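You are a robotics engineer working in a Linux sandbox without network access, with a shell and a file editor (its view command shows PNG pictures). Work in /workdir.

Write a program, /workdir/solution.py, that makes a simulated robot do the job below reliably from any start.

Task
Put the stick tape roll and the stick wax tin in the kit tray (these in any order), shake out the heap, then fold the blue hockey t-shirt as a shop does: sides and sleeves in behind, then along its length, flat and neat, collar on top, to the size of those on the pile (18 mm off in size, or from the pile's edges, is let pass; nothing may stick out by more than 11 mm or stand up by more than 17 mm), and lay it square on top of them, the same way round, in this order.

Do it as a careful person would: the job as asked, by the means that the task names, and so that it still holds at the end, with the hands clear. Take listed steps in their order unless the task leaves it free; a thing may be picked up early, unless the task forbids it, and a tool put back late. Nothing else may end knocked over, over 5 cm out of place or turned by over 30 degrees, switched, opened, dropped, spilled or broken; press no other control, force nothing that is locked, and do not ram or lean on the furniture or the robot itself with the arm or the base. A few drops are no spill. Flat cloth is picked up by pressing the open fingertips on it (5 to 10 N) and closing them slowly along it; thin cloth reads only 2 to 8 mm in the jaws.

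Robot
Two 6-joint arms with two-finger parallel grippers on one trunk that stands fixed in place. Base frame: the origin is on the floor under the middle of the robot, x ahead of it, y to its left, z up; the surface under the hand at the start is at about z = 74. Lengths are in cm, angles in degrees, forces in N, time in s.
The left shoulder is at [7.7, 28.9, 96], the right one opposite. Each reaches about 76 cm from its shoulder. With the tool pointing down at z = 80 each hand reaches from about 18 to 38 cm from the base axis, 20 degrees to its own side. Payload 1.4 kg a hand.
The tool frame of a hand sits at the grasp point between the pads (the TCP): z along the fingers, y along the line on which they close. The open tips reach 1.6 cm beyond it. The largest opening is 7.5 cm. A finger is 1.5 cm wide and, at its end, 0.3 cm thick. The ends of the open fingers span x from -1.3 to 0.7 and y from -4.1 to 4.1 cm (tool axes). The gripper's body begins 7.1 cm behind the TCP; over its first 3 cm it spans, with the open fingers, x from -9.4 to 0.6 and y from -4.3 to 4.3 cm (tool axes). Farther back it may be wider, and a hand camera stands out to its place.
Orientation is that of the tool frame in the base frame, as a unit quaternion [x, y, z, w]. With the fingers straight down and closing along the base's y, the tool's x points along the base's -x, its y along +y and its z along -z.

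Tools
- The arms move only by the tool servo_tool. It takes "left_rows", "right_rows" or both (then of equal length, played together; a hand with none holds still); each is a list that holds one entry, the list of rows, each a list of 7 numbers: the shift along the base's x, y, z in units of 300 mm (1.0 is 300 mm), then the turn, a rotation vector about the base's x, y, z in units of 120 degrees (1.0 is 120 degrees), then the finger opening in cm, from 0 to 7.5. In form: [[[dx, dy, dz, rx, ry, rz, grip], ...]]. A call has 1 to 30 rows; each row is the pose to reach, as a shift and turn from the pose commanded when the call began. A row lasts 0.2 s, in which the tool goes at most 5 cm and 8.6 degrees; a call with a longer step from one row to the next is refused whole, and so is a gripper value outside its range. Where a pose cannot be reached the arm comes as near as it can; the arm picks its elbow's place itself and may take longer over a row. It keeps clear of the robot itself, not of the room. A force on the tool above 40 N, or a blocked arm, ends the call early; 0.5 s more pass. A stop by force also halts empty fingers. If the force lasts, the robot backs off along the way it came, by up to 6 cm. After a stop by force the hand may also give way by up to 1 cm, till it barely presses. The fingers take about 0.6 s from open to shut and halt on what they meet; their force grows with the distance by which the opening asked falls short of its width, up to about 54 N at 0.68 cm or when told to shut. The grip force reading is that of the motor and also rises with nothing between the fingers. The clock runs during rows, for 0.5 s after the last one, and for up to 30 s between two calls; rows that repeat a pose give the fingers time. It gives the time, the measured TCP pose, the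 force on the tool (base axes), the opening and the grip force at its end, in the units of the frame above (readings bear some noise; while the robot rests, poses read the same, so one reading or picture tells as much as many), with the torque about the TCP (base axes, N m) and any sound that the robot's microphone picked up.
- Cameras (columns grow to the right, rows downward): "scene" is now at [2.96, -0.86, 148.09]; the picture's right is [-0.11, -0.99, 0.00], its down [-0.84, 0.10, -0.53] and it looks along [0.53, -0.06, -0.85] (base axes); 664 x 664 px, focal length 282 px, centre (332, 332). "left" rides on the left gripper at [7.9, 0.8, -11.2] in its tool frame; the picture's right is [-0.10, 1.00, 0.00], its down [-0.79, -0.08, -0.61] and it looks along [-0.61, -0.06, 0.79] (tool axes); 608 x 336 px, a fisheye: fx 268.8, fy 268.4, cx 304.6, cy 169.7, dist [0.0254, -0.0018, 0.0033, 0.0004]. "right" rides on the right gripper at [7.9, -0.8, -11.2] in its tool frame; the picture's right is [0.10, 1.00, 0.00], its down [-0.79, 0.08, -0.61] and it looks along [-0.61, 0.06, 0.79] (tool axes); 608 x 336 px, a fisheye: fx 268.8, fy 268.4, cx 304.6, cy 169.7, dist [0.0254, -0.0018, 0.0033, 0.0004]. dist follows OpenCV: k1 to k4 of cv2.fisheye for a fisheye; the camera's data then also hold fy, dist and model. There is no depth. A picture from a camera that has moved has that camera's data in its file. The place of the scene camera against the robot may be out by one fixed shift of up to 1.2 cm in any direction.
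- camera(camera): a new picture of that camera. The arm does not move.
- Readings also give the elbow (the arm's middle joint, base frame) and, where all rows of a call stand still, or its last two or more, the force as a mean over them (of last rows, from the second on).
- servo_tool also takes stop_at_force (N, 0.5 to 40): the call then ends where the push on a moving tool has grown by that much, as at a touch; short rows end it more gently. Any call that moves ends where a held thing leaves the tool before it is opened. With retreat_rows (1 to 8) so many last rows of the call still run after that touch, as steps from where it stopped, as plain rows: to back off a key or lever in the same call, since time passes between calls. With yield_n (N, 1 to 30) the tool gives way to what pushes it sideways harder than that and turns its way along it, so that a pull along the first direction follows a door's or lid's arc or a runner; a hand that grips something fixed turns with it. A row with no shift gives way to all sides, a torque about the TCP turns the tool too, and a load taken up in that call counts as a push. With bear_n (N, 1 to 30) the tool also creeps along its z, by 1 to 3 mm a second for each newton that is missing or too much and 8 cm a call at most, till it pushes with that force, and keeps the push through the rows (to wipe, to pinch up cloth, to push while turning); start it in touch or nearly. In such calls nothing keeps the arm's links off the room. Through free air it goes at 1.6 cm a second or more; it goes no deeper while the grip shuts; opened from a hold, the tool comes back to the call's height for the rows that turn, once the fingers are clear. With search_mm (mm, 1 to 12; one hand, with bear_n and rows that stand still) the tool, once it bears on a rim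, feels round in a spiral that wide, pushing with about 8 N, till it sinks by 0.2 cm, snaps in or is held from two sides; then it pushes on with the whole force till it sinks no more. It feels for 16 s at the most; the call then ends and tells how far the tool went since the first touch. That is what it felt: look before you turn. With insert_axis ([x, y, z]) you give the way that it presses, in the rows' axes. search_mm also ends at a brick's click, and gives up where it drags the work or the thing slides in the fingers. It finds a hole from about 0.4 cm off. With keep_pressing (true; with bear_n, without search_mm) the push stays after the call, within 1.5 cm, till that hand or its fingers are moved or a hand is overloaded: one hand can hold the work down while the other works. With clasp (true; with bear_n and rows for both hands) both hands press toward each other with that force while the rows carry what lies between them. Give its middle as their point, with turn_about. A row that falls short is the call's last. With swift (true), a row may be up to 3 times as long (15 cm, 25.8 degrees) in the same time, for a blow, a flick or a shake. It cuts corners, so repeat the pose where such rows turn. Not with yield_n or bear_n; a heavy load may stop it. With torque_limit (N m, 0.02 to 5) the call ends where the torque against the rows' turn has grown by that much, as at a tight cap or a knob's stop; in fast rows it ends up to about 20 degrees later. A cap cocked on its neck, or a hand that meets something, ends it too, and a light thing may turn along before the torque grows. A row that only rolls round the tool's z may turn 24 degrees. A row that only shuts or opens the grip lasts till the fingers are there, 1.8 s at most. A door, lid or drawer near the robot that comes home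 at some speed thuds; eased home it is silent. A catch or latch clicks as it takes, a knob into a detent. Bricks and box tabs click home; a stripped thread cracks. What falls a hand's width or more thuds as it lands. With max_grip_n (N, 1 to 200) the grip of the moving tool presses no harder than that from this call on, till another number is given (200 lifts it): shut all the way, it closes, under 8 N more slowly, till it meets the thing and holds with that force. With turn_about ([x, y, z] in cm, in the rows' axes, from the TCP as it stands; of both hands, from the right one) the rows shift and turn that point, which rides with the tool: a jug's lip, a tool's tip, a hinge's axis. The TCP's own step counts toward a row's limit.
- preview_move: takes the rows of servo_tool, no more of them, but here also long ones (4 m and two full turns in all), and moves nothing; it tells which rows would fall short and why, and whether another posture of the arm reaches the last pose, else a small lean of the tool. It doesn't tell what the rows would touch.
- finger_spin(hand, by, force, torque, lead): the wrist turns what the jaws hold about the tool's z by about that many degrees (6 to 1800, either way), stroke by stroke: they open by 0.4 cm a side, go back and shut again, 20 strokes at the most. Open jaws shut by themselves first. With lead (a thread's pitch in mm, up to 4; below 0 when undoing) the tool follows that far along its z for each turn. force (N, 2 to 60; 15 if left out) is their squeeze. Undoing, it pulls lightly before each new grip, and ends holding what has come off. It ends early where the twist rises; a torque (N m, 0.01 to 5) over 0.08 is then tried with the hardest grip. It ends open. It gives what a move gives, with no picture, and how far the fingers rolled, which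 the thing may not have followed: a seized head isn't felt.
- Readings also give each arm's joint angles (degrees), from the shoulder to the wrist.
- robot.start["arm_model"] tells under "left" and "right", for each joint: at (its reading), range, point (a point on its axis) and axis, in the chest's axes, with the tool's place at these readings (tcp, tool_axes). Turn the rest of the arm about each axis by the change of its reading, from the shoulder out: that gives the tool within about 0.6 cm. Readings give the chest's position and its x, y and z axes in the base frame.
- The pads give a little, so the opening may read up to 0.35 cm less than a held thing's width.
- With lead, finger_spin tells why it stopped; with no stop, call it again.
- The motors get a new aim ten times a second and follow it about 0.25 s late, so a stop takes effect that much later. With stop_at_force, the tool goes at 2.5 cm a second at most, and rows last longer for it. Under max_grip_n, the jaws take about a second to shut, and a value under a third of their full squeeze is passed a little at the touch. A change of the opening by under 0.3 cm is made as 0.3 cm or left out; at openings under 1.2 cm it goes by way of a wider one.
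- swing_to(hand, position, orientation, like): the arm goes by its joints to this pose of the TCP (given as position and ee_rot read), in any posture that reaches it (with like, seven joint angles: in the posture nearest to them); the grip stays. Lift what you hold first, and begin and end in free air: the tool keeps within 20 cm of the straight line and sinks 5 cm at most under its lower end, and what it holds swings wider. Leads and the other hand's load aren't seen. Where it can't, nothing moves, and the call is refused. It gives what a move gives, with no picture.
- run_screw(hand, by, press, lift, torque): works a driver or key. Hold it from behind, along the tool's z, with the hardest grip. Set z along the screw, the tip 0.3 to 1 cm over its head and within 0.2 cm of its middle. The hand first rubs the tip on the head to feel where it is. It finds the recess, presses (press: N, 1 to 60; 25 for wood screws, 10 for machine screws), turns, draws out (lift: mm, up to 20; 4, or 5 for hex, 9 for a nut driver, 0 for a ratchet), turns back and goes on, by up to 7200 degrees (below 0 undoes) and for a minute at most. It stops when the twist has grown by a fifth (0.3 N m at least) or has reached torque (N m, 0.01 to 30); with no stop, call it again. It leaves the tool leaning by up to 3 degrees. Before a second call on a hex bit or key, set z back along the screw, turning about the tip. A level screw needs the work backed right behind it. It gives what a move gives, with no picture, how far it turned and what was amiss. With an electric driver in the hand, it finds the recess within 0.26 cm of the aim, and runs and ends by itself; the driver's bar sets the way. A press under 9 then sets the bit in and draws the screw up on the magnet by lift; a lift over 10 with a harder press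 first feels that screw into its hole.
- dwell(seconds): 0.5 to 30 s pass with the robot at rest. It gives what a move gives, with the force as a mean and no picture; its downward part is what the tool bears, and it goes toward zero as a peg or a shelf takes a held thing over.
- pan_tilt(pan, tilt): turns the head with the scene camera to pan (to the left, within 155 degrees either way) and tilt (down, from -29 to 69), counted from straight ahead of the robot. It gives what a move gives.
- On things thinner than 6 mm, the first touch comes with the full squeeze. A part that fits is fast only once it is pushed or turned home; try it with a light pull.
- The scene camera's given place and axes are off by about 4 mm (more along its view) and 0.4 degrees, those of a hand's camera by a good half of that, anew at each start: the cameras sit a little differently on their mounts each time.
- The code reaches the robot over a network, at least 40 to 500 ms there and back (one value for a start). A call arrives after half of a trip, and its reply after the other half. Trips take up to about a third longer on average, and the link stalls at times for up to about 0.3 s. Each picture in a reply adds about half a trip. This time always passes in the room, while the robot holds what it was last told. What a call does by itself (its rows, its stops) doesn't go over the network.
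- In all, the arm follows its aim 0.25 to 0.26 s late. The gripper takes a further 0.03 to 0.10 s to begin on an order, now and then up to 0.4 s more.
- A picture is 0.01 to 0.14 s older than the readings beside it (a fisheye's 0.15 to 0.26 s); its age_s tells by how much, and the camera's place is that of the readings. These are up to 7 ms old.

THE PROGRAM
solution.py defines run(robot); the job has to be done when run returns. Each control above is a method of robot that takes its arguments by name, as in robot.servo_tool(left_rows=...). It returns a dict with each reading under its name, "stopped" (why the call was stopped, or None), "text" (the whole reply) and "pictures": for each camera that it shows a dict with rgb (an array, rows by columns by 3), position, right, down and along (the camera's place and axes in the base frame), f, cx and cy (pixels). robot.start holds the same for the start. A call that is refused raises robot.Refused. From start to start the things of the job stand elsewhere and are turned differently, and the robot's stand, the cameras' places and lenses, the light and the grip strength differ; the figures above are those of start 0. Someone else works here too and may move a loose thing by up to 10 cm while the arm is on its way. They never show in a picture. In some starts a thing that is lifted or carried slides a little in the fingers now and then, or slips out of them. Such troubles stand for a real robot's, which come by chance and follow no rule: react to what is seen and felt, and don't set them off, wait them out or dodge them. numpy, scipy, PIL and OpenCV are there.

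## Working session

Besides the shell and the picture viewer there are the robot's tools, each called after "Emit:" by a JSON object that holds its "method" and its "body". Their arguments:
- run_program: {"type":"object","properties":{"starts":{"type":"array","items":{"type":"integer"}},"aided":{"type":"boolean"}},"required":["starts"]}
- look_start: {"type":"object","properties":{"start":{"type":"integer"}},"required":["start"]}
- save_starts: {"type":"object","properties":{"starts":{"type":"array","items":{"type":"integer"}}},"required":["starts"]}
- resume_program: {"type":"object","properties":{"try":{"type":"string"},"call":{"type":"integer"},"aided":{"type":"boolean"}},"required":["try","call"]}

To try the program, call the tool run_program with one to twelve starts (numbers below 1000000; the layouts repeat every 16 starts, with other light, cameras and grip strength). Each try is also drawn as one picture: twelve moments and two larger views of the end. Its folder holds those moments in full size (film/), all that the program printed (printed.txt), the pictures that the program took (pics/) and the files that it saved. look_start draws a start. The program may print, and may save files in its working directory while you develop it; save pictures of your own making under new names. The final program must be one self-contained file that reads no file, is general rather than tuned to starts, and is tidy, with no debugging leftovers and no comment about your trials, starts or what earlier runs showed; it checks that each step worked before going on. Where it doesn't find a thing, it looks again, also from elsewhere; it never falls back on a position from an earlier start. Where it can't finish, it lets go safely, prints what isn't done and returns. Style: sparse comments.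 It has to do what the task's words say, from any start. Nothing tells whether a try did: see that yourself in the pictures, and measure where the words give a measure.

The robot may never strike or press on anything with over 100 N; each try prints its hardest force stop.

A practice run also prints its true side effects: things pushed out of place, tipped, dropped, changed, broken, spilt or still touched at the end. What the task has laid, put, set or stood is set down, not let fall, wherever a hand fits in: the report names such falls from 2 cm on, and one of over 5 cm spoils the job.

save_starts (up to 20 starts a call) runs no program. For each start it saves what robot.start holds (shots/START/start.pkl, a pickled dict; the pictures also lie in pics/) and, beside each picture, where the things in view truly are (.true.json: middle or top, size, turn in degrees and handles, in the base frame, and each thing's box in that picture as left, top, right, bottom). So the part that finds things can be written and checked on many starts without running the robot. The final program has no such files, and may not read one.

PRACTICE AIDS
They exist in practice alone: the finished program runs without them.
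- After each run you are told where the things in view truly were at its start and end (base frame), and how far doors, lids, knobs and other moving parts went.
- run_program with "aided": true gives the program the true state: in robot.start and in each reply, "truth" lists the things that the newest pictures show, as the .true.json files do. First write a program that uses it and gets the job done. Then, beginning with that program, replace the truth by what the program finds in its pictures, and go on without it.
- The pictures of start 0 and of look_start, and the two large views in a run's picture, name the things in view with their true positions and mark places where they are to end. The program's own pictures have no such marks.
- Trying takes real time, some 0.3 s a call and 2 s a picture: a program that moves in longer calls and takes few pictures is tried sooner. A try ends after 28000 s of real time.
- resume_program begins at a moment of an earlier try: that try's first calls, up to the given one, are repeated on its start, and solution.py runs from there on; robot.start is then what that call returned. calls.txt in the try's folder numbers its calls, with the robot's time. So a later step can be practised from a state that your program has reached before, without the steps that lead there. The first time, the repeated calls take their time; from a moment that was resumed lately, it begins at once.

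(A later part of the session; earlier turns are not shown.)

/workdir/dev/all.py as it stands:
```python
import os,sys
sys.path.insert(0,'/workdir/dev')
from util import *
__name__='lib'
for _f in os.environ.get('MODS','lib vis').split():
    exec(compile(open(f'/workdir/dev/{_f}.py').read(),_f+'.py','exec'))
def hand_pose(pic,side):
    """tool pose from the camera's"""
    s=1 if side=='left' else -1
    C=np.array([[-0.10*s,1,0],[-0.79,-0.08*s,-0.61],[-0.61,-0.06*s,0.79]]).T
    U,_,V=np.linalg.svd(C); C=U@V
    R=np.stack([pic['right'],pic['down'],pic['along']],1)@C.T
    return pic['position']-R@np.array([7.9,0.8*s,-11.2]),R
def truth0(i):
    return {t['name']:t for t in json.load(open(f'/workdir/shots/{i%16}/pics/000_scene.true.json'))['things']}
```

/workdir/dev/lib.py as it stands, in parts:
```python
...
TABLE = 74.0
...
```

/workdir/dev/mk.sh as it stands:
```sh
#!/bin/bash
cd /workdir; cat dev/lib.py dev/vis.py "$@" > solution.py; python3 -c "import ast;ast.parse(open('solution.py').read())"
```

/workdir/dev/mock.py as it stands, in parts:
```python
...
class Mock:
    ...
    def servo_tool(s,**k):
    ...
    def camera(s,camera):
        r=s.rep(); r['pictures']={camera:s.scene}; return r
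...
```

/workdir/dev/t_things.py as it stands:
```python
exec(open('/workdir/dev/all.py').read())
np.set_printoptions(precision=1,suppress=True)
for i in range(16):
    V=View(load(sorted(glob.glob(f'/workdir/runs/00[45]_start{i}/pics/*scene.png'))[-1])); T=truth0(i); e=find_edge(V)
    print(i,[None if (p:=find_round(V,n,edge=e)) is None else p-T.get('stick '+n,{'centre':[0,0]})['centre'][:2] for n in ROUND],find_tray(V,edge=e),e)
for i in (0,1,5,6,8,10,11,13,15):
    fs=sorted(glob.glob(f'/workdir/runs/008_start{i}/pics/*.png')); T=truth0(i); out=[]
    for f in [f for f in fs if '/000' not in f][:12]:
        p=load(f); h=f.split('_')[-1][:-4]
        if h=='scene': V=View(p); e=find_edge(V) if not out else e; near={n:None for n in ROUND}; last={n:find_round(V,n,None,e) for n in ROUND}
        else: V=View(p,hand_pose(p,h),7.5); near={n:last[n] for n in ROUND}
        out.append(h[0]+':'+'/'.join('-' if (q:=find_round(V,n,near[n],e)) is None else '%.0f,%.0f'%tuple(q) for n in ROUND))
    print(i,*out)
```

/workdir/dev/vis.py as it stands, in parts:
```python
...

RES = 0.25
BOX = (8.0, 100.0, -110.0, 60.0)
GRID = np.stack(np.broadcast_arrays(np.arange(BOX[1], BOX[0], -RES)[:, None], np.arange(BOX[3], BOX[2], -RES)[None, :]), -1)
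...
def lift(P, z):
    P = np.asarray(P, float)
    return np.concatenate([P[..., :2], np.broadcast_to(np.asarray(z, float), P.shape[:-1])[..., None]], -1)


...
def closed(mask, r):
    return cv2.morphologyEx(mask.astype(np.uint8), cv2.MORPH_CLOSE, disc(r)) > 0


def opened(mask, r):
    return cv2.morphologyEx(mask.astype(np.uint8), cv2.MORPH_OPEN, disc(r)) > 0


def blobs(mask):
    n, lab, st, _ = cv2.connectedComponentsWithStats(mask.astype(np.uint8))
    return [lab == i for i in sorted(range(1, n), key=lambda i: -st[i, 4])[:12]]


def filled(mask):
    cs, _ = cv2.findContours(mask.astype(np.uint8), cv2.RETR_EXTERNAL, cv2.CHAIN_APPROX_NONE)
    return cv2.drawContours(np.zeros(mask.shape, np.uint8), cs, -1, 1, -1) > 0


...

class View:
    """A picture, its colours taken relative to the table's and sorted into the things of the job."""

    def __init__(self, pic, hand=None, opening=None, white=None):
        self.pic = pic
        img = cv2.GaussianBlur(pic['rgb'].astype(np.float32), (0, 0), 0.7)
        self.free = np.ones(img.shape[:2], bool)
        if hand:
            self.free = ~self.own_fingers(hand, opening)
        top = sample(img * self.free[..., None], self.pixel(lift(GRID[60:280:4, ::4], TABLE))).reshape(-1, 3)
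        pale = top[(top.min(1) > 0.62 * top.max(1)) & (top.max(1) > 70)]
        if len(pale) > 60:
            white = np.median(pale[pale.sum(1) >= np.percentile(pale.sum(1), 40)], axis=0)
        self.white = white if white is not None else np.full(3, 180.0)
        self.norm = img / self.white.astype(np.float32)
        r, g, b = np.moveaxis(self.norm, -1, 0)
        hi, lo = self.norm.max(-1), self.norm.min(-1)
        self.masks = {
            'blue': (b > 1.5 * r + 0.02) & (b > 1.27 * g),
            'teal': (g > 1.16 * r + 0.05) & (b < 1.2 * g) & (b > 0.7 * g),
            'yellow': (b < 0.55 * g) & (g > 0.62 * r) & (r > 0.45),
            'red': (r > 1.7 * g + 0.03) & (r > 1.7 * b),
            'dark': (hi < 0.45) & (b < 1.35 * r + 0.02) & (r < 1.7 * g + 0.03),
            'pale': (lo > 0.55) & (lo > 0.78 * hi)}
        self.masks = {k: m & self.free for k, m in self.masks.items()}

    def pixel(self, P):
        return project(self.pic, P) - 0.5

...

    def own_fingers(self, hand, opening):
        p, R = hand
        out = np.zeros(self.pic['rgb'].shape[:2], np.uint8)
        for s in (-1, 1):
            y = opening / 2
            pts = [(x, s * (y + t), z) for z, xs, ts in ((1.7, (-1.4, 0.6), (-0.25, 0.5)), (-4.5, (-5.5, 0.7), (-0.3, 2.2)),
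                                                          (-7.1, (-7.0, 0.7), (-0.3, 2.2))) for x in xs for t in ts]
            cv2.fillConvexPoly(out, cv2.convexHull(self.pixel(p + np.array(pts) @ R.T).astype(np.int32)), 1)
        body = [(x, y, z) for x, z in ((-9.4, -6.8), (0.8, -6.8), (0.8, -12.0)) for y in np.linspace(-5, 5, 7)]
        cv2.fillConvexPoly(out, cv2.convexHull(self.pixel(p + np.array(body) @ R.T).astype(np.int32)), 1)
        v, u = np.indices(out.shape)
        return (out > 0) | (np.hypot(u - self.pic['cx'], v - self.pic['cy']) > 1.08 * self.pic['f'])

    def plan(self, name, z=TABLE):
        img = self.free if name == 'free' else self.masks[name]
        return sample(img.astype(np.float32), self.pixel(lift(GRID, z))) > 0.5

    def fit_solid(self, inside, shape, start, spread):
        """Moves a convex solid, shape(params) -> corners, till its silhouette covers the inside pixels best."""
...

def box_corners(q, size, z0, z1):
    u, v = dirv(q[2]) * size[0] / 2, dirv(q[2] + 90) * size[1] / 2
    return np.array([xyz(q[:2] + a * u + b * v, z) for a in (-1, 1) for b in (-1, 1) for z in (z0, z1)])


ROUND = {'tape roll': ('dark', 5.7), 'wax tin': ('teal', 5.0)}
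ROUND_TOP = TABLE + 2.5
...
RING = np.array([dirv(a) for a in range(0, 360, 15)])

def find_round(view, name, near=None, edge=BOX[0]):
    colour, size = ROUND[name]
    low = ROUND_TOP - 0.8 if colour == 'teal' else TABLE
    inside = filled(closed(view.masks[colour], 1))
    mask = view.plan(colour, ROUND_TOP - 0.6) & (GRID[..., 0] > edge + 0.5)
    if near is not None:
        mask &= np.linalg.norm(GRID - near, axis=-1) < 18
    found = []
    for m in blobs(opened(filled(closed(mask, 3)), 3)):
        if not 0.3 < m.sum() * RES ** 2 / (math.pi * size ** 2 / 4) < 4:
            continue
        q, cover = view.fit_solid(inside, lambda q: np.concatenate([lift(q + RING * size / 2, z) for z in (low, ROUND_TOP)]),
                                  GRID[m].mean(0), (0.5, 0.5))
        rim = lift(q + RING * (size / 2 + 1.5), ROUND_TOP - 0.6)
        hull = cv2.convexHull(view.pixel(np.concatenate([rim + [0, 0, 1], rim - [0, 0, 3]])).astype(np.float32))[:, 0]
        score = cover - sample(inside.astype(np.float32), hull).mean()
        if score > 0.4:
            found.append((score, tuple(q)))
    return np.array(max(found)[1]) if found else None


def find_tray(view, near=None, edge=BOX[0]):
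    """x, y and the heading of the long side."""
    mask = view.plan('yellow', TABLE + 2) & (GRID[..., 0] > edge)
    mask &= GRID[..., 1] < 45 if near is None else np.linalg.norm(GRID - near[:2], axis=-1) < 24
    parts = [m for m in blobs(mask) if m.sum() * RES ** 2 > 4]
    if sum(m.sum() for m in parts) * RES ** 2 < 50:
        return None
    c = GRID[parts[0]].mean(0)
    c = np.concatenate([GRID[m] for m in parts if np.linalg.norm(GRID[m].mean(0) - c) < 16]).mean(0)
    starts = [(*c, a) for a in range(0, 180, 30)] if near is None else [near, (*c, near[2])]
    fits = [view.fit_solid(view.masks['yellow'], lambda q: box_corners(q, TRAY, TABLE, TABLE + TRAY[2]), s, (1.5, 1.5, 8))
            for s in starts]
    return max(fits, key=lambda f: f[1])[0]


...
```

View /workdir/v/a.png

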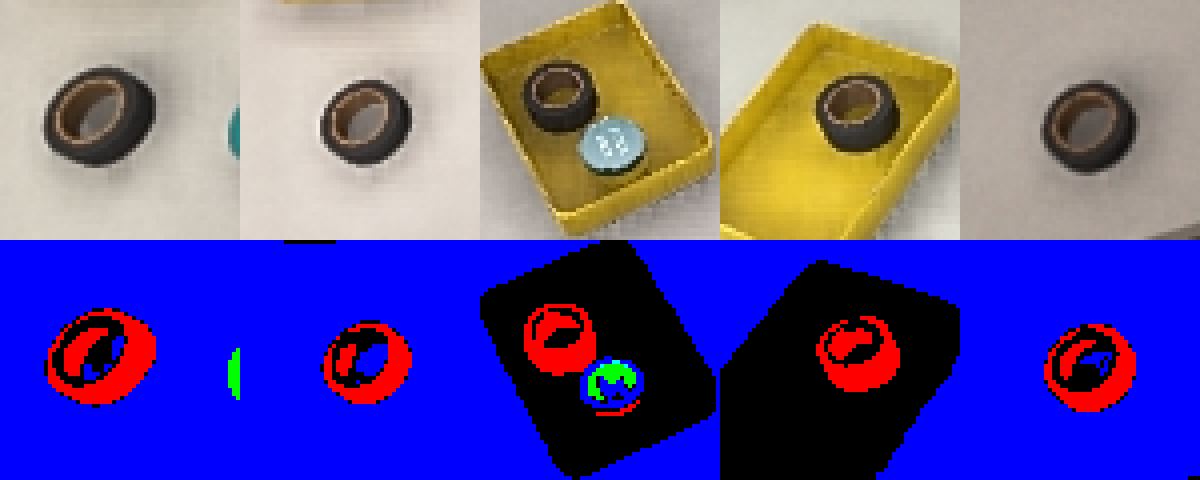

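```bash
cd /workdir; python3 - <<'E'
s=open('dev/vis.py').read()
s=s.replace("(g > 1.16 * r + 0.05) & (b < 1.2 * g)","(g > 1.08 * r + 0.06) & (b < 1.2 * g)")
a=s.index('def find_round'); b=s.index('def find_tray')
s=s[:a]+'''def find_round(view, name, near=None, edge=BOX[0]):
    colour, size = ROUND[name]
    heights = (ROUND_TOP - 0.8 if colour == 'teal' else TABLE, ROUND_TOP)
    mask = view.plan(colour, ROUND_TOP - 0.6) & (GRID[..., 0] > edge + 0.5)
    mask &= GRID[..., 1] < 45 if near is None else np.linalg.norm(GRID - near, axis=-1) < 18

    def solid(q, extra=0.0):
        return np.concatenate([lift(q + RING * (size / 2 + extra), z) for z in heights])

    found = []
    for m in blobs(opened(filled(closed(mask, 3)), 2)):
        if 0.3 < m.sum() * RES ** 2 / (math.pi * size ** 2 / 4) < 4:
            c = GRID[m].mean(0)
            inside = filled(closed(view.masks[colour] & view.covered(solid(c, 3.0)), 1))
            q, cover = view.fit_solid(inside, solid, c, (0.5, 0.5))
            score = cover - inside[view.covered(solid(q, 2.0)) & ~view.covered(solid(q, 0.8))].mean()
            if score > 0.45:
                found.append((score, tuple(q)))
    return np.array(max(found)[1]) if found else None


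'''+s[b:]
s=s.replace('''    def own_fingers(self''','''    def covered(self, corners):
        out = np.zeros(self.pic['rgb'].shape[:2], np.uint8)
        return cv2.fillConvexPoly(out, cv2.convexHull(np.round(self.pixel(corners)).astype(np.int32)), 1) > 0

    def own_fingers(self''')
a=s.index('        out = np.zeros(self.pic[\'rgb\'].shape[:2], np.uint8)\n        for s in (-1, 1):'); b=s.index('    def plan(self')
s=s[:a]+'''        body = [(x, y, z) for x, z in ((-9.4, -6.8), (0.8, -6.8), (0.8, -12.0)) for y in np.linspace(-5, 5, 7)]
        out = self.covered(p + np.array(body) @ R.T)
        for s in (-1, 1):
            finger = [(x, s * (opening / 2 + t), z) for z, xs, ts in FINGER for x in xs for t in ts]
            out |= self.covered(p + np.array(finger) @ R.T)
        v, u = np.indices(out.shape)
        return out | (np.hypot(u - self.pic['cx'], v - self.pic['cy']) > 1.08 * self.pic['f'])

'''+s[b:]
s=s.replace('RES = 0.25\n','FINGER = ((1.7, (-1.4, 0.6), (-0.25, 0.5)), (-4.5, (-5.5, 0.7), (-0.3, 2.2)), (-7.1, (-7.0, 0.7), (-0.3, 2.2)))\nRES = 0.25\n')
open('dev/vis.py','w').write(s)
E
python3 dev/t_things.py
```

```text
0 [array([ 1.1, -0.7]), array([ 1. , -0.8])] [61.3  3.1 13. ] 29.0
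1 [array([ -18.3, -105.1]), array([0.5, 0.5])] [61.5 11.3 28.5] 24.0
2 [array([-0.4,  0.4]), array([-0.3,  0.5])] [ 46.2  19.6 -17.5] 19.25
3 [array([ -10.6, -109.2]), array([ 0.4, -0.9])] [60.1 15.5 32. ] 23.75
4 [array([0.3, 1.1]), array([0.1, 1.2])] [ 53.9  18.  -13.5] 23.5
5 [array([1.3, 0.6]), array([1.2, 0.7])] [ 70.3   4.  -29.5] 29.25
6 [array([0.4, 0.9]), array([0.4, 0.8])] [64.7 15.  10.5] 28.25
7 [array([ -14.9, -118.1]), array([1.1, 1.3])] [ 58.1  26.6 -30. ] 24.5
8 [array([-0. ,  0.9]), array([-0.1,  1. ])] [ 62.6  13.6 -39. ] 28.0
9 [array([-0.1,  0.9]), array([0. , 0.9])] [ 59.9  26.3 -22. ] 23.5
10 [array([0. , 0.2]), array([-0.1, -0.1])] [50.  2. -5.] 23.25
11 [None, array([ 0., -0.])] [ 56.6  17.4 -17.5] 23.5
12 [array([-0.5, -0.2]), array([-0.5, -0.1])] [48.6 12.4  4.5] 23.0
13 [array([-0.1, -0.2]), array([-0.2, -0.1])] [66.8 11.3 27. ] 27.75
14 [array([0.3, 0.9]), array([0.2, 0.8])] [ 61.6   7.8 -14.5] 28.25
15 [array([-0.7,  0.3]), array([-0.7,  0.5])] [44.2 10.8  4.5] 19.0
0 s:42,23/42,-1 s:42,23/42,-1 l:41,24/39,0 l:41,24/40,-0 l:-/- s:64,6/42,-1 l:66,5/41,-0 l:64,6/- s:64,6/57,2 s:64,6/57,2 l:-/- s:64,6/57,3
1 s:23,-88/40,5 s:23,-88/40,5 l:-/40,2 l:-/40,2 l:-/- s:23,-89/40,5 l:-/40,3 l:-/40,2 l:-/- s:23,-89/58,9 s:23,-88/58,9 s:23,-89/58,9
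5 s:51,5/45,-5 s:51,5/45,-5 l:51,3/44,-7 s:51,5/45,-5 l:51,3/44,-7 s:51,5/45,-5 l:51,3/44,-7 s:51,5/45,-5 l:51,3/44,-7 s:51,5/45,-5 l:51,3/44,-7 s:51,5/45,-5
6 s:49,12/38,-5 s:49,12/38,-5 l:50,10/39,-8 s:50,12/38,-5 l:50,10/39,-8 s:50,12/38,-5 l:50,10/39,-8 s:50,12/38,-5 l:50,10/39,-8 s:50,12/38,-5 l:50,10/39,-8 s:49,12/38,-5
8 s:44,15/42,6 s:44,15/42,6 l:44,14/43,4 l:44,13/43,4 l:-/- s:65,11/42,6 l:64,11/42,5 l:64,10/42,5 l:-/- s:65,11/60,16 s:65,11/60,16 s:65,11/60,16
10 s:42,23/31,-3 s:42,23/31,-3 l:42,23/- l:-/- s:22,-91/31,-3 l:-/32,-2 l:-/32,-2 l:-/50,-1 s:54,2/45,3 s:54,2/46,3 s:22,-91/45,3
11 s:22,-89/30,8 s:22,-89/30,8 l:-/30,8 l:-/- s:59,16/30,8 l:58,18/30,8 l:-/- s:59,16/31,7 l:58,18/30,8 l:-/- s:59,16/52,19 s:22,-89/52,19
13 s:-/41,4 s:-/41,4 l:36,18/41,6 l:-/- s:68,15/41,4 l:73,15/41,4 l:69,15/- s:68,14/62,11 s:69,15/62,11 s:68,15/62,11 s:68,15/62,11 s:68,14/63,11
15 s:26,-3/40,-6 s:26,-3/40,-5 l:27,-3/- l:-/39,-5 s:48,11/40,-6 l:51,10/41,-6 l:-/44,9 s:48,11/40,11 s:48,11/40,11 s:48,11/40,11 s:48,11/40,11 s:48,11/40,11
```

```bash
cd /workdir; cp -r dev dev_old1; cat > dev/lib.py <<'E'
"""Stows the tape roll and the wax tin, opens out and folds the t-shirt, and lays it on the pile."""
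import math
import numpy as np
import cv2
from scipy.spatial.transform import Rotation as Rot

SIDE = {'left': 1, 'right': -1}
OTHER = {'left': 'right', 'right': 'left'}
TABLE = 74.0
TIP = 1.6
UP = np.array([0.0, 0.0, 1.0])


class Trouble(Exception):
    """A step did not go as planned; the caller looks again."""


# ---------------------------------------------------------------- geometry

def norm(v):
    return np.linalg.norm(v, axis=-1)


def unit(v):
    v = np.asarray(v, float)
    return v / max(norm(v), 1e-9)


def rot(axis, deg):
    return Rot.from_rotvec(unit(axis) * math.radians(deg)).as_matrix()


def heading(v):
    return math.degrees(math.atan2(v[1], v[0]))


def dirv(deg):
    return np.array([math.cos(math.radians(deg)), math.sin(math.radians(deg))])


def wrap(a, period=360.0):
    return (a + period / 2) % period - period / 2


def xyz(p, z):
    p = np.asarray(p, float)
    return np.concatenate([p[..., :2], np.broadcast_to(np.asarray(z, float), p.shape[:-1])[..., None]], -1)


def through(points, step=4.0, n=None):
    """Evenly spaced points along a polyline, without its first."""
    points = np.array(points, float)
    s = np.r_[0, np.cumsum(norm(np.diff(points, axis=0)))]
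    n = n or max(1, math.ceil(s[-1] / step))
    return np.stack([np.interp(np.arange(1, n + 1) / n * s[-1], s, c) for c in points.T], 1)


def climb(score, start, spread, levels=5):
    q, step = np.array(start, float), np.array(spread, float)
    best = score(q)
    for _ in range(levels):
        for _ in range(12):
            before = best
            for move in np.concatenate([np.diag(step), -np.diag(step)]):
                value = score(q + move)
                if value > best:
                    q, best = q + move, value
            if best == before:
                break
        step /= 2
    return q, best


class Frame:
    """Axes on the table: a runs along the heading yaw, b to the left of it."""

    def __init__(self, origin, yaw):
        self.o, self.yaw, self.u, self.v = np.array(origin, float)[:2], yaw, dirv(yaw), dirv(yaw + 90)

    def __call__(self, a, b, height=None):
        p = self.o + np.multiply.outer(a, self.u) + np.multiply.outer(b, self.v)
        return p if height is None else xyz(p, TABLE + height)

    def local(self, p):
        d = np.asarray(p)[..., :2] - self.o
        return np.stack([d @ self.u, d @ self.v], -1)


# ---------------------------------------------------------------- the arms' build

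LIMITS = np.array([[-110, 110], [-88, 118], [2, 150], [-88, 88], [2, 178], [-118, 118]], float)
GIRTH = np.array([6.0, 5.5, 5.1, 4.5, 4.3, 7.3, 4.0, 2.5, 2.0, 2.0])


def base_of(hand):
    return np.array([6.0, 30.0 * SIDE[hand]])


def radial(hand, p):
    return heading(np.asarray(p)[:2] - base_of(hand))


def stretch_to(hand, p):
    return norm(np.asarray(p)[..., :2] - base_of(hand))


def tool(yaw, pitch=0.0):
    """Fingers down, facing yaw and closing across it; pitch leans the tips forward."""
    return rot(UP, yaw) @ rot([0, 1, 0], -pitch) @ np.diag([-1.0, 1.0, -1.0])


def yaw_of(R):
    """The heading that the tool would face if it were stood upright."""
    upright = rot(np.cross(R[:, 2], -UP), math.degrees(math.acos(np.clip(-R[2, 2], -1, 1)))) @ R
    return heading(-upright[:2, 0])


def ik(hand, p, R):
    """Joint angles, and by how much the arm could stretch farther."""
    wrist = np.asarray(p, float) - 4.4 * R[:, 0] - 16.7 * R[:, 2]
    turn = radial(hand, wrist)
    u, n = xyz(dirv(turn), 0), xyz(dirv(turn + 90), 0)
    side = float(np.clip(R[:, 2] @ n, -1, 1))
    d = unit(R[:, 2] - side * n)
    pitch = (math.degrees(math.atan2(d @ u, d[2])) + 60) % 360 - 60
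    fore = wrist - 7.35 * d - xyz(base_of(hand), 96)
    r, h = fore @ u - 2.0, fore[2]
    bend = math.acos(np.clip((r * r + h * h - 26.4 ** 2 - 25.22 ** 2) / (2 * 26.4 * 25.22), -1, 1))
    shoulder = math.degrees(math.atan2(r, h) - math.atan2(25.22 * math.sin(bend), 26.4 + 25.22 * math.cos(bend)))
    elbow = math.degrees(bend) + 13.76
    x0 = np.cross(n, d)
    roll = math.degrees(math.atan2(np.cross(x0, R[:, 0]) @ R[:, 2], x0 @ R[:, 0]))
    q = np.array([turn, shoulder, elbow, pitch - shoulder - elbow, 90 + math.degrees(math.asin(side)), roll])
    return q, 51.62 - math.hypot(r, h)


def chain(hand, q):
    """Shoulder, elbow, the two wrist joints, the TCP and the tool's axes."""
    u, n = xyz(dirv(q[0]), 0), xyz(dirv(q[0] + 90), 0)
    upper, fore, d = (math.sin(a) * u + math.cos(a) * UP for a in np.radians([q[1], q[1] + q[2] - 13.76, q[1:4].sum()]))
    joints = np.cumsum([xyz(base_of(hand), 96) + 2 * u, 26.4 * upper, 25.22 * fore, 7.35 * d], 0)
    z = math.sin(math.radians(q[4])) * d - math.cos(math.radians(q[4])) * n
    x = rot(z, q[5]) @ np.cross(n, d)
    return joints, joints[3] + 16.7 * z + 4.4 * x, np.stack([x, np.cross(z, x), z], 1)


def skeleton(hand, p, R):
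    """Centres of the balls, of radius GIRTH, that stand for the arm."""
    shoulder, elbow, wrist, roll = chain(hand, ik(hand, p, R)[0])[0]
    gripper = p + np.array([[-4.4, 0, -10], [-2.2, 0, -4.5], [0, 0, 0], [7.9, 0, -11.2]]) @ R.T
    return np.array([shoulder, elbow, (elbow + wrist) / 2, (elbow + 3 * wrist) / 4, wrist, roll, *gripper])


def gap_between(left, right):
    a, b = skeleton('left', *left[:2]), skeleton('right', *right[:2])
    return float((norm(a[:, None] - b) - GIRTH[:, None] - GIRTH).min())


def margin(hand, p, R):
    """Room left to the nearest joint limit, in degrees (a centimetre of stretch counts as four)."""
    q, slack = ik(hand, p, R)
    return min(4 * slack, float(np.minimum(q - LIMITS[:, 0], LIMITS[:, 1] - q).min()))


def tip_pose(hand, tip, R, need=4.0):
    """The tool with its fingertips at tip, leaned away from the arm's base by as little as it takes."""
    axis, best = xyz(dirv(radial(hand, tip) - 90), 0), (-1e9, None)
    for lean in range(0, 100, 2):
        R2 = rot(axis, lean) @ R
        pose = (tip - TIP * R2[:, 2], R2)
        room = margin(hand, *pose)
        if room >= need:
            return pose
        best = max(best, (room, pose), key=lambda b: b[0])
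    return best[1]


def leaned(hand, p, R, need=3.0):
    return tip_pose(hand, p + TIP * R[:, 2], R, need)[1]


def turn_between(Ra, Rb):
    return Rot.from_matrix(Rb @ Ra.T).as_rotvec()


def blend(a, b, t):
    return (a[0] + (b[0] - a[0]) * t, Rot.from_rotvec(turn_between(a[1], b[1]) * t).as_matrix() @ a[1],
            a[2] + (b[2] - a[2]) * t)


def steps_needed(a, b, step=4.8, turn=8.3):
    return max(1, math.ceil(norm(b[0] - a[0]) / step), math.ceil(np.degrees(norm(turn_between(a[1], b[1]))) / turn))


def kept_apart(rows):
    """Leans both tools about their fingertips, wrists outward, wherever the arms would meet."""
    def leaning(i, angle):
        out = {}
        for h in SIDE:
            p, R, grip = rows[h][i]
            R2 = rot(np.cross(rows[OTHER[h]][i][0] - p, UP), angle) @ R
            out[h] = (*tip_pose(h, p + TIP * R[:, 2], R2, 1.0), grip) if angle > 0 else rows[h][i]
        return out

    n = len(rows['left'])
    need = np.array([next((a for a in range(0, 36, 4) if gap_between(**leaning(i, a)) > 2.2), 36) for i in range(n)])
    need = (need - 5 * np.abs(np.arange(n)[:, None] - np.arange(n))).max(1)
    fixed = [leaning(i, need[i]) for i in range(n)]
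    return {h: [f[h] for f in fixed] for h in SIDE}


# ---------------------------------------------------------------- moving

class Arms:
    """Keeps the commanded poses. A row is (TCP, tool axes, opening) in the base frame."""

    def __init__(self, robot):
        self.robot, self.last = robot, robot.start
        self.cmd = {h: self.pose(h) for h in SIDE}
        self.grip = {h: min(7.5, round(self.width(h), 1)) for h in SIDE}
        self.unsure = {h: True for h in SIDE}
        self.offset = {h: np.zeros(2) for h in SIDE}
        self.white = {}
        self.edge = BOX[0]

    def pose(self, hand):
        return np.array(self.last[hand + '_position'], float), Rot.from_quat(self.last[hand + '_ee_rot']).as_matrix()

    def pos(self, hand):
        return self.pose(hand)[0]

    def width(self, hand):
        return self.last[hand + '_width']

    def now(self, hand):
        return (*self.cmd[hand], self.grip[hand])

    def tip(self, hand):
        return self.cmd[hand][0] + TIP * self.cmd[hand][1][:, 2]

    def felt_tip(self, hand):
        p, R = self.pose(hand)
        return p + TIP * R[:, 2]

    def play(self, rows, **options):
        """Plays rows (hand -> list) and tells whether they ran to their end."""
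        n = max(len(r) for r in rows.values())
        rows = {h: [self.now(h)] + r + r[-1:] * (n - len(r)) for h, r in rows.items()}
        k = 3 if options.get('swift') else 1
        fine = {h: [] for h in rows}
        for i in range(n):
            m = max(steps_needed(r[i], r[i + 1], 4.8 * k, 8.3 * k) for r in rows.values())
            for h, r in rows.items():
                fine[h] += [blend(r[i], r[i + 1], (j + 1) / m) for j in range(m)]
        total = len(fine[h])
        for i in range(0, total, 30):
            args = {h + '_rows': [[[*((p - self.cmd[h][0]) / 30).tolist(),
                                    *(np.degrees(turn_between(self.cmd[h][1], R)) / 120).tolist(),
                                    float(np.clip(g, 0, 7.5))] for p, R, g in r[i:i + 30]]] for h, r in fine.items()}
            self.last = self.robot.servo_tool(**args, **options)
            cut = bool(self.last['stopped']) or any('out of reach' in key for key in self.last)
            if cut: log('   !', self.last['stopped'], [(k, self.last[k]) for k in self.last if 'out of reach' in k])  # DEV
            for h, r in fine.items():
                p, R, self.grip[h] = r[i:i + 30][-1]
                self.cmd[h] = (np.array(p, float), R)
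                if cut:
                    self.cmd[h], self.unsure[h] = self.pose(h), True
                elif 'bear_n' in options:
                    self.cmd[h], self.unsure[h] = (self.pos(h), R), True
                elif self.unsure[h] and i + 30 >= total and p[2] > TABLE + 6:
                    self.cmd[h], self.unsure[h] = self.pose(h), False
            if cut:
                return False
        return True

    def line(self, hand, p=None, R=None, grip=None, n=1, step=4.5, start=None):
        a = start or self.now(hand)
        b = (a[0] if p is None else np.asarray(p, float), a[1] if R is None else R, a[2] if grip is None else grip)
        n = max(n, steps_needed(a, b, step))
        return [(*blend(a, b, (i + 1) / n)[:2], b[2]) for i in range(n)]

    def move(self, hand, p=None, R=None, grip=None, n=1, **options):
        return self.play({hand: self.line(hand, p, R, grip, n)}, **options)

    def swing(self, hand, start, p, R, grip):
        """Rows that go round the arm's base, by way of its joint angles."""
        qa, qb = ik(hand, *start[:2])[0], ik(hand, p, R)[0]
        ea, eb = start[0] - chain(hand, qa)[1], p - chain(hand, qb)[1]
        way = []
        for t in np.arange(1, 60) / 60:
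            _, at, axes = chain(hand, qa + (qb - qa) * t)
            at = at + ea * (1 - t) + eb * t
            way.append((xyz(at, max(at[2], min(start[0][2], p[2]))), axes, grip))
        way.append((p, R, grip))
        rows = [start]
        for a, b in zip(way, way[1:]):
            if steps_needed(rows[-1], b) > 1:
                rows.append(a)
        return [(at, leaned(hand, at, axes, 1.0), grip) for at, axes, _ in rows[1:]] + way[-1:]

    def route(self, hand, p, R, grip=None, clear=TABLE + 11):
        """Up, across at a safe height, and down to the pose."""
        rows = [self.now(hand)]
        p0, R0, grip0 = rows[0]
        if p0[2] < clear - 1:
            rows += self.line(hand, xyz(p0, clear), leaned(hand, xyz(p0, clear), R0))
        over = xyz(p, max(p[2], clear))
        rows += self.swing(hand, rows[-1], over, leaned(hand, over, R) if p[2] < clear else R, grip0 if grip is None else grip)
        if p[2] < clear:
            rows += self.line(hand, p, R, start=rows[-1], step=3.5)
        return rows[1:]

    def travel(self, goals, clear=TABLE + 11):
        if not self.play({h: self.route(h, *goal, clear=clear) for h, goal in goals.items()}):
            raise Trouble('an arm did not get there')

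    def aside(self, hand, angle=50):
        return xyz(base_of(hand) + 29 * dirv(angle * SIDE[hand]), 94), tool(angle * SIDE[hand])

    def park(self, *hands, angle=50):
        away = [h for h in hands or SIDE if norm(self.cmd[h][0] - self.aside(h, angle)[0]) > 3]
        if away:
            self.play({h: self.route(h, *self.aside(h, angle)) for h in away})

    def trace(self, hand, tips, R=None):
        """Rows that take the fingertips through tips while the tool turns evenly to R."""
        R0 = self.cmd[hand][1]
        R = tool(yaw_of(R0)) if R is None else R
        here, there = radial(hand, self.cmd[hand][0]), radial(hand, tips[-1])
        yaws = [here + wrap(yaw_of(R0) - here), there + wrap(yaw_of(R) - there)]
        leans = [turn_between(tool(yaw), axes) for yaw, axes in zip(yaws, (R0, R))]
        rows = []
        for t, tip in zip(np.arange(1, len(tips) + 1) / len(tips), tips):
            lean = Rot.from_rotvec(leans[0] * (1 - t) + leans[1] * t).as_matrix()
            rows.append((*tip_pose(hand, np.asarray(tip, float), lean @ tool(yaws[0] * (1 - t) + yaws[1] * t)), self.grip[hand]))
        return rows

    def glide(self, paths, step=3.5, **options):
        """paths: hand -> (way points of the fingertips, tool axes at the end or None for upright)."""
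        ways = {h: [self.tip(h), *points] for h, (points, _) in paths.items()}
        n = max(len(through(way, step)) for way in ways.values())
        rows = {h: self.trace(h, through(ways[h], n=n), R) for h, (_, R) in paths.items()}
        return self.play(kept_apart(rows) if len(rows) == 2 else rows, **options)

    def picture(self, camera):
        reply = self.robot.camera(camera=camera)
        self.truth = reply.get('truth')  # DEV
        return reply['pictures'][camera]

    def scene(self):
        view = View(self.picture('scene'), arms={h: self.pose(h) for h in SIDE}, white=self.white.get('scene'))
        self.white['scene'] = view.white
        return view

    def close_up(self, hand):
        view = View(self.picture(hand), fingers=(*self.pose(hand), self.width(hand)), white=self.white.get(hand))
        self.white[hand] = view.white
        return view
E
cat > dev/dbg.py <<'E'


import os, time, traceback
LOG = open('log.txt', 'a') if __name__ != 'lib' else None
T0 = time.time()
START = int(os.getcwd().split('start')[-1].split('_')[0]) if 'start' in os.getcwd() else 0


def log(*a):
    with np.printoptions(precision=1, suppress=True, linewidth=200):
        print(*[round(x, 2) if isinstance(x, float) else x for x in a], file=LOG, flush=True)


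def state(A, hand, tag=''):
    r = A.last
    log(f"{tag:8s} t={r['clock']:.1f} real={time.time() - T0:.0f}", hand, 'tip', A.felt_tip(hand), 'cmd', A.tip(hand), 'F', r[hand + '_ft_force'], 'w', r[hand + '_width'], 'gf', r[hand + '_grasp_force'], r['stopped'] or '')


def facts(A, tag='', shoot=False):
    if shoot:
        A.picture('scene')
    sh = [t for t in getattr(A, 'truth', None) or [] if 'blue' in t['name']]
    if sh:
        pts = np.array(sh[0]['own_corners'] + [sh[0]['neck']])
        log('  PTS', tag, f"t={A.last['clock']:.0f}", ' '.join('%s(%.1f,%.1f,%.1f)' % (n, *p) for n, p in zip('hR hL sL sR nk'.split(), pts)), 'top', sh[0]['top_z'])
E
python3 - <<'E'
s=open('/workdir/dev/vis.py').read()
print(s[s.index('class View'):s.index('def box_corners')])
E
```

```text
class View:
    """A picture, its colours taken relative to the table's and sorted into the things of the job."""

    def __init__(self, pic, hand=None, opening=None, white=None):
        self.pic = pic
        img = cv2.GaussianBlur(pic['rgb'].astype(np.float32), (0, 0), 0.7)
        self.free = np.ones(img.shape[:2], bool)
        if hand:
            self.free = ~self.own_fingers(hand, opening)
        top = sample(img * self.free[..., None], self.pixel(lift(GRID[60:280:4, ::4], TABLE))).reshape(-1, 3)
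        pale = top[(top.min(1) > 0.62 * top.max(1)) & (top.max(1) > 70)]
        if len(pale) > 60:
            white = np.median(pale[pale.sum(1) >= np.percentile(pale.sum(1), 40)], axis=0)
        self.white = white if white is not None else np.full(3, 180.0)
        self.norm = img / self.white.astype(np.float32)
        r, g, b = np.moveaxis(self.norm, -1, 0)
        hi, lo = self.norm.max(-1), self.norm.min(-1)
        self.masks = {
            'blue': (b > 1.5 * r + 0.02) & (b > 1.27 * g),
            'teal': (g > 1.08 * r + 0.06) & (b < 1.2 * g) & (b > 0.7 * g),
            'yellow': (b < 0.55 * g) & (g > 0.62 * r) & (r > 0.45),
            'red': (r > 1.7 * g + 0.03) & (r > 1.7 * b),
            'dark': (hi < 0.45) & (b < 1.35 * r + 0.02) & (r < 1.7 * g + 0.03),
            'pale': (lo > 0.55) & (lo > 0.78 * hi)}
        self.masks = {k: m & self.free for k, m in self.masks.items()}

    def pixel(self, P):
        return project(self.pic, P) - 0.5

    def point(self, uv, z):
        return on_plane(self.pic, np.asarray(uv, float) + 0.5, z)

    def covered(self, corners):
        out = np.zeros(self.pic['rgb'].shape[:2], np.uint8)
        return cv2.fillConvexPoly(out, cv2.convexHull(np.round(self.pixel(corners)).astype(np.int32)), 1) > 0

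    def own_fingers(self, hand, opening):
        p, R = hand
        body = [(x, y, z) for x, z in ((-9.4, -6.8), (0.8, -6.8), (0.8, -12.0)) for y in np.linspace(-5, 5, 7)]
        out = self.covered(p + np.array(body) @ R.T)
        for s in (-1, 1):
            finger = [(x, s * (opening / 2 + t), z) for z, xs, ts in FINGER for x in xs for t in ts]
            out |= self.covered(p + np.array(finger) @ R.T)
        v, u = np.indices(out.shape)
        return out | (np.hypot(u - self.pic['cx'], v - self.pic['cy']) > 1.08 * self.pic['f'])

    def plan(self, name, z=TABLE):
        img = self.free if name == 'free' else self.masks[name]
        return sample(img.astype(np.float32), self.pixel(lift(GRID, z))) > 0.5

    def fit_solid(self, inside, shape, start, spread):
        """Moves a convex solid, shape(params) -> corners, till its silhouette covers the inside pixels best."""
        gain = inside.astype(np.float32) - (self.masks['pale'] & ~inside)

        def silhouette(q):
            return cv2.convexHull(self.pixel(shape(q)).astype(np.float32))[:, 0]

        def score(q):
            hull = silhouette(q)
            lo = np.clip(np.floor(hull.min(0)).astype(int) - 1, 0, gain.shape[::-1])
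            hi = np.clip(np.ceil(hull.max(0)).astype(int) + 2, 0, gain.shape[::-1])
            if min(hi - lo) < 2:
                return -1e9
            m = np.zeros((hi - lo)[::-1] * 3, np.uint8)
            cv2.fillConvexPoly(m, np.round(((hull - lo) * 3 + 1) * 16).astype(np.int32), 255, shift=4)
            m = cv2.resize(m, None, fx=1 / 3, fy=1 / 3, interpolation=cv2.INTER_AREA)
            return float((m * gain[lo[1]:hi[1], lo[0]:hi[0]]).sum()) / 255

        q, best = climb(score, start, spread)
        return q, best / max(cv2.contourArea(silhouette(q)), 1.0)


def climb(score, start, spread, levels=5):
    q, step = np.array(start, float), np.array(spread, float)
    best = score(q)
    for _ in range(levels):
        for _ in range(12):
            before = best
            for i in range(len(q)):
                for s in (1, -1):
                    t = q.copy()
                    t[i] += s * step[i]
                    v = score(t)
                    if v > best:
                        q, best = t, v
            if best == before:
                break
        step /= 2
    return q, best
```

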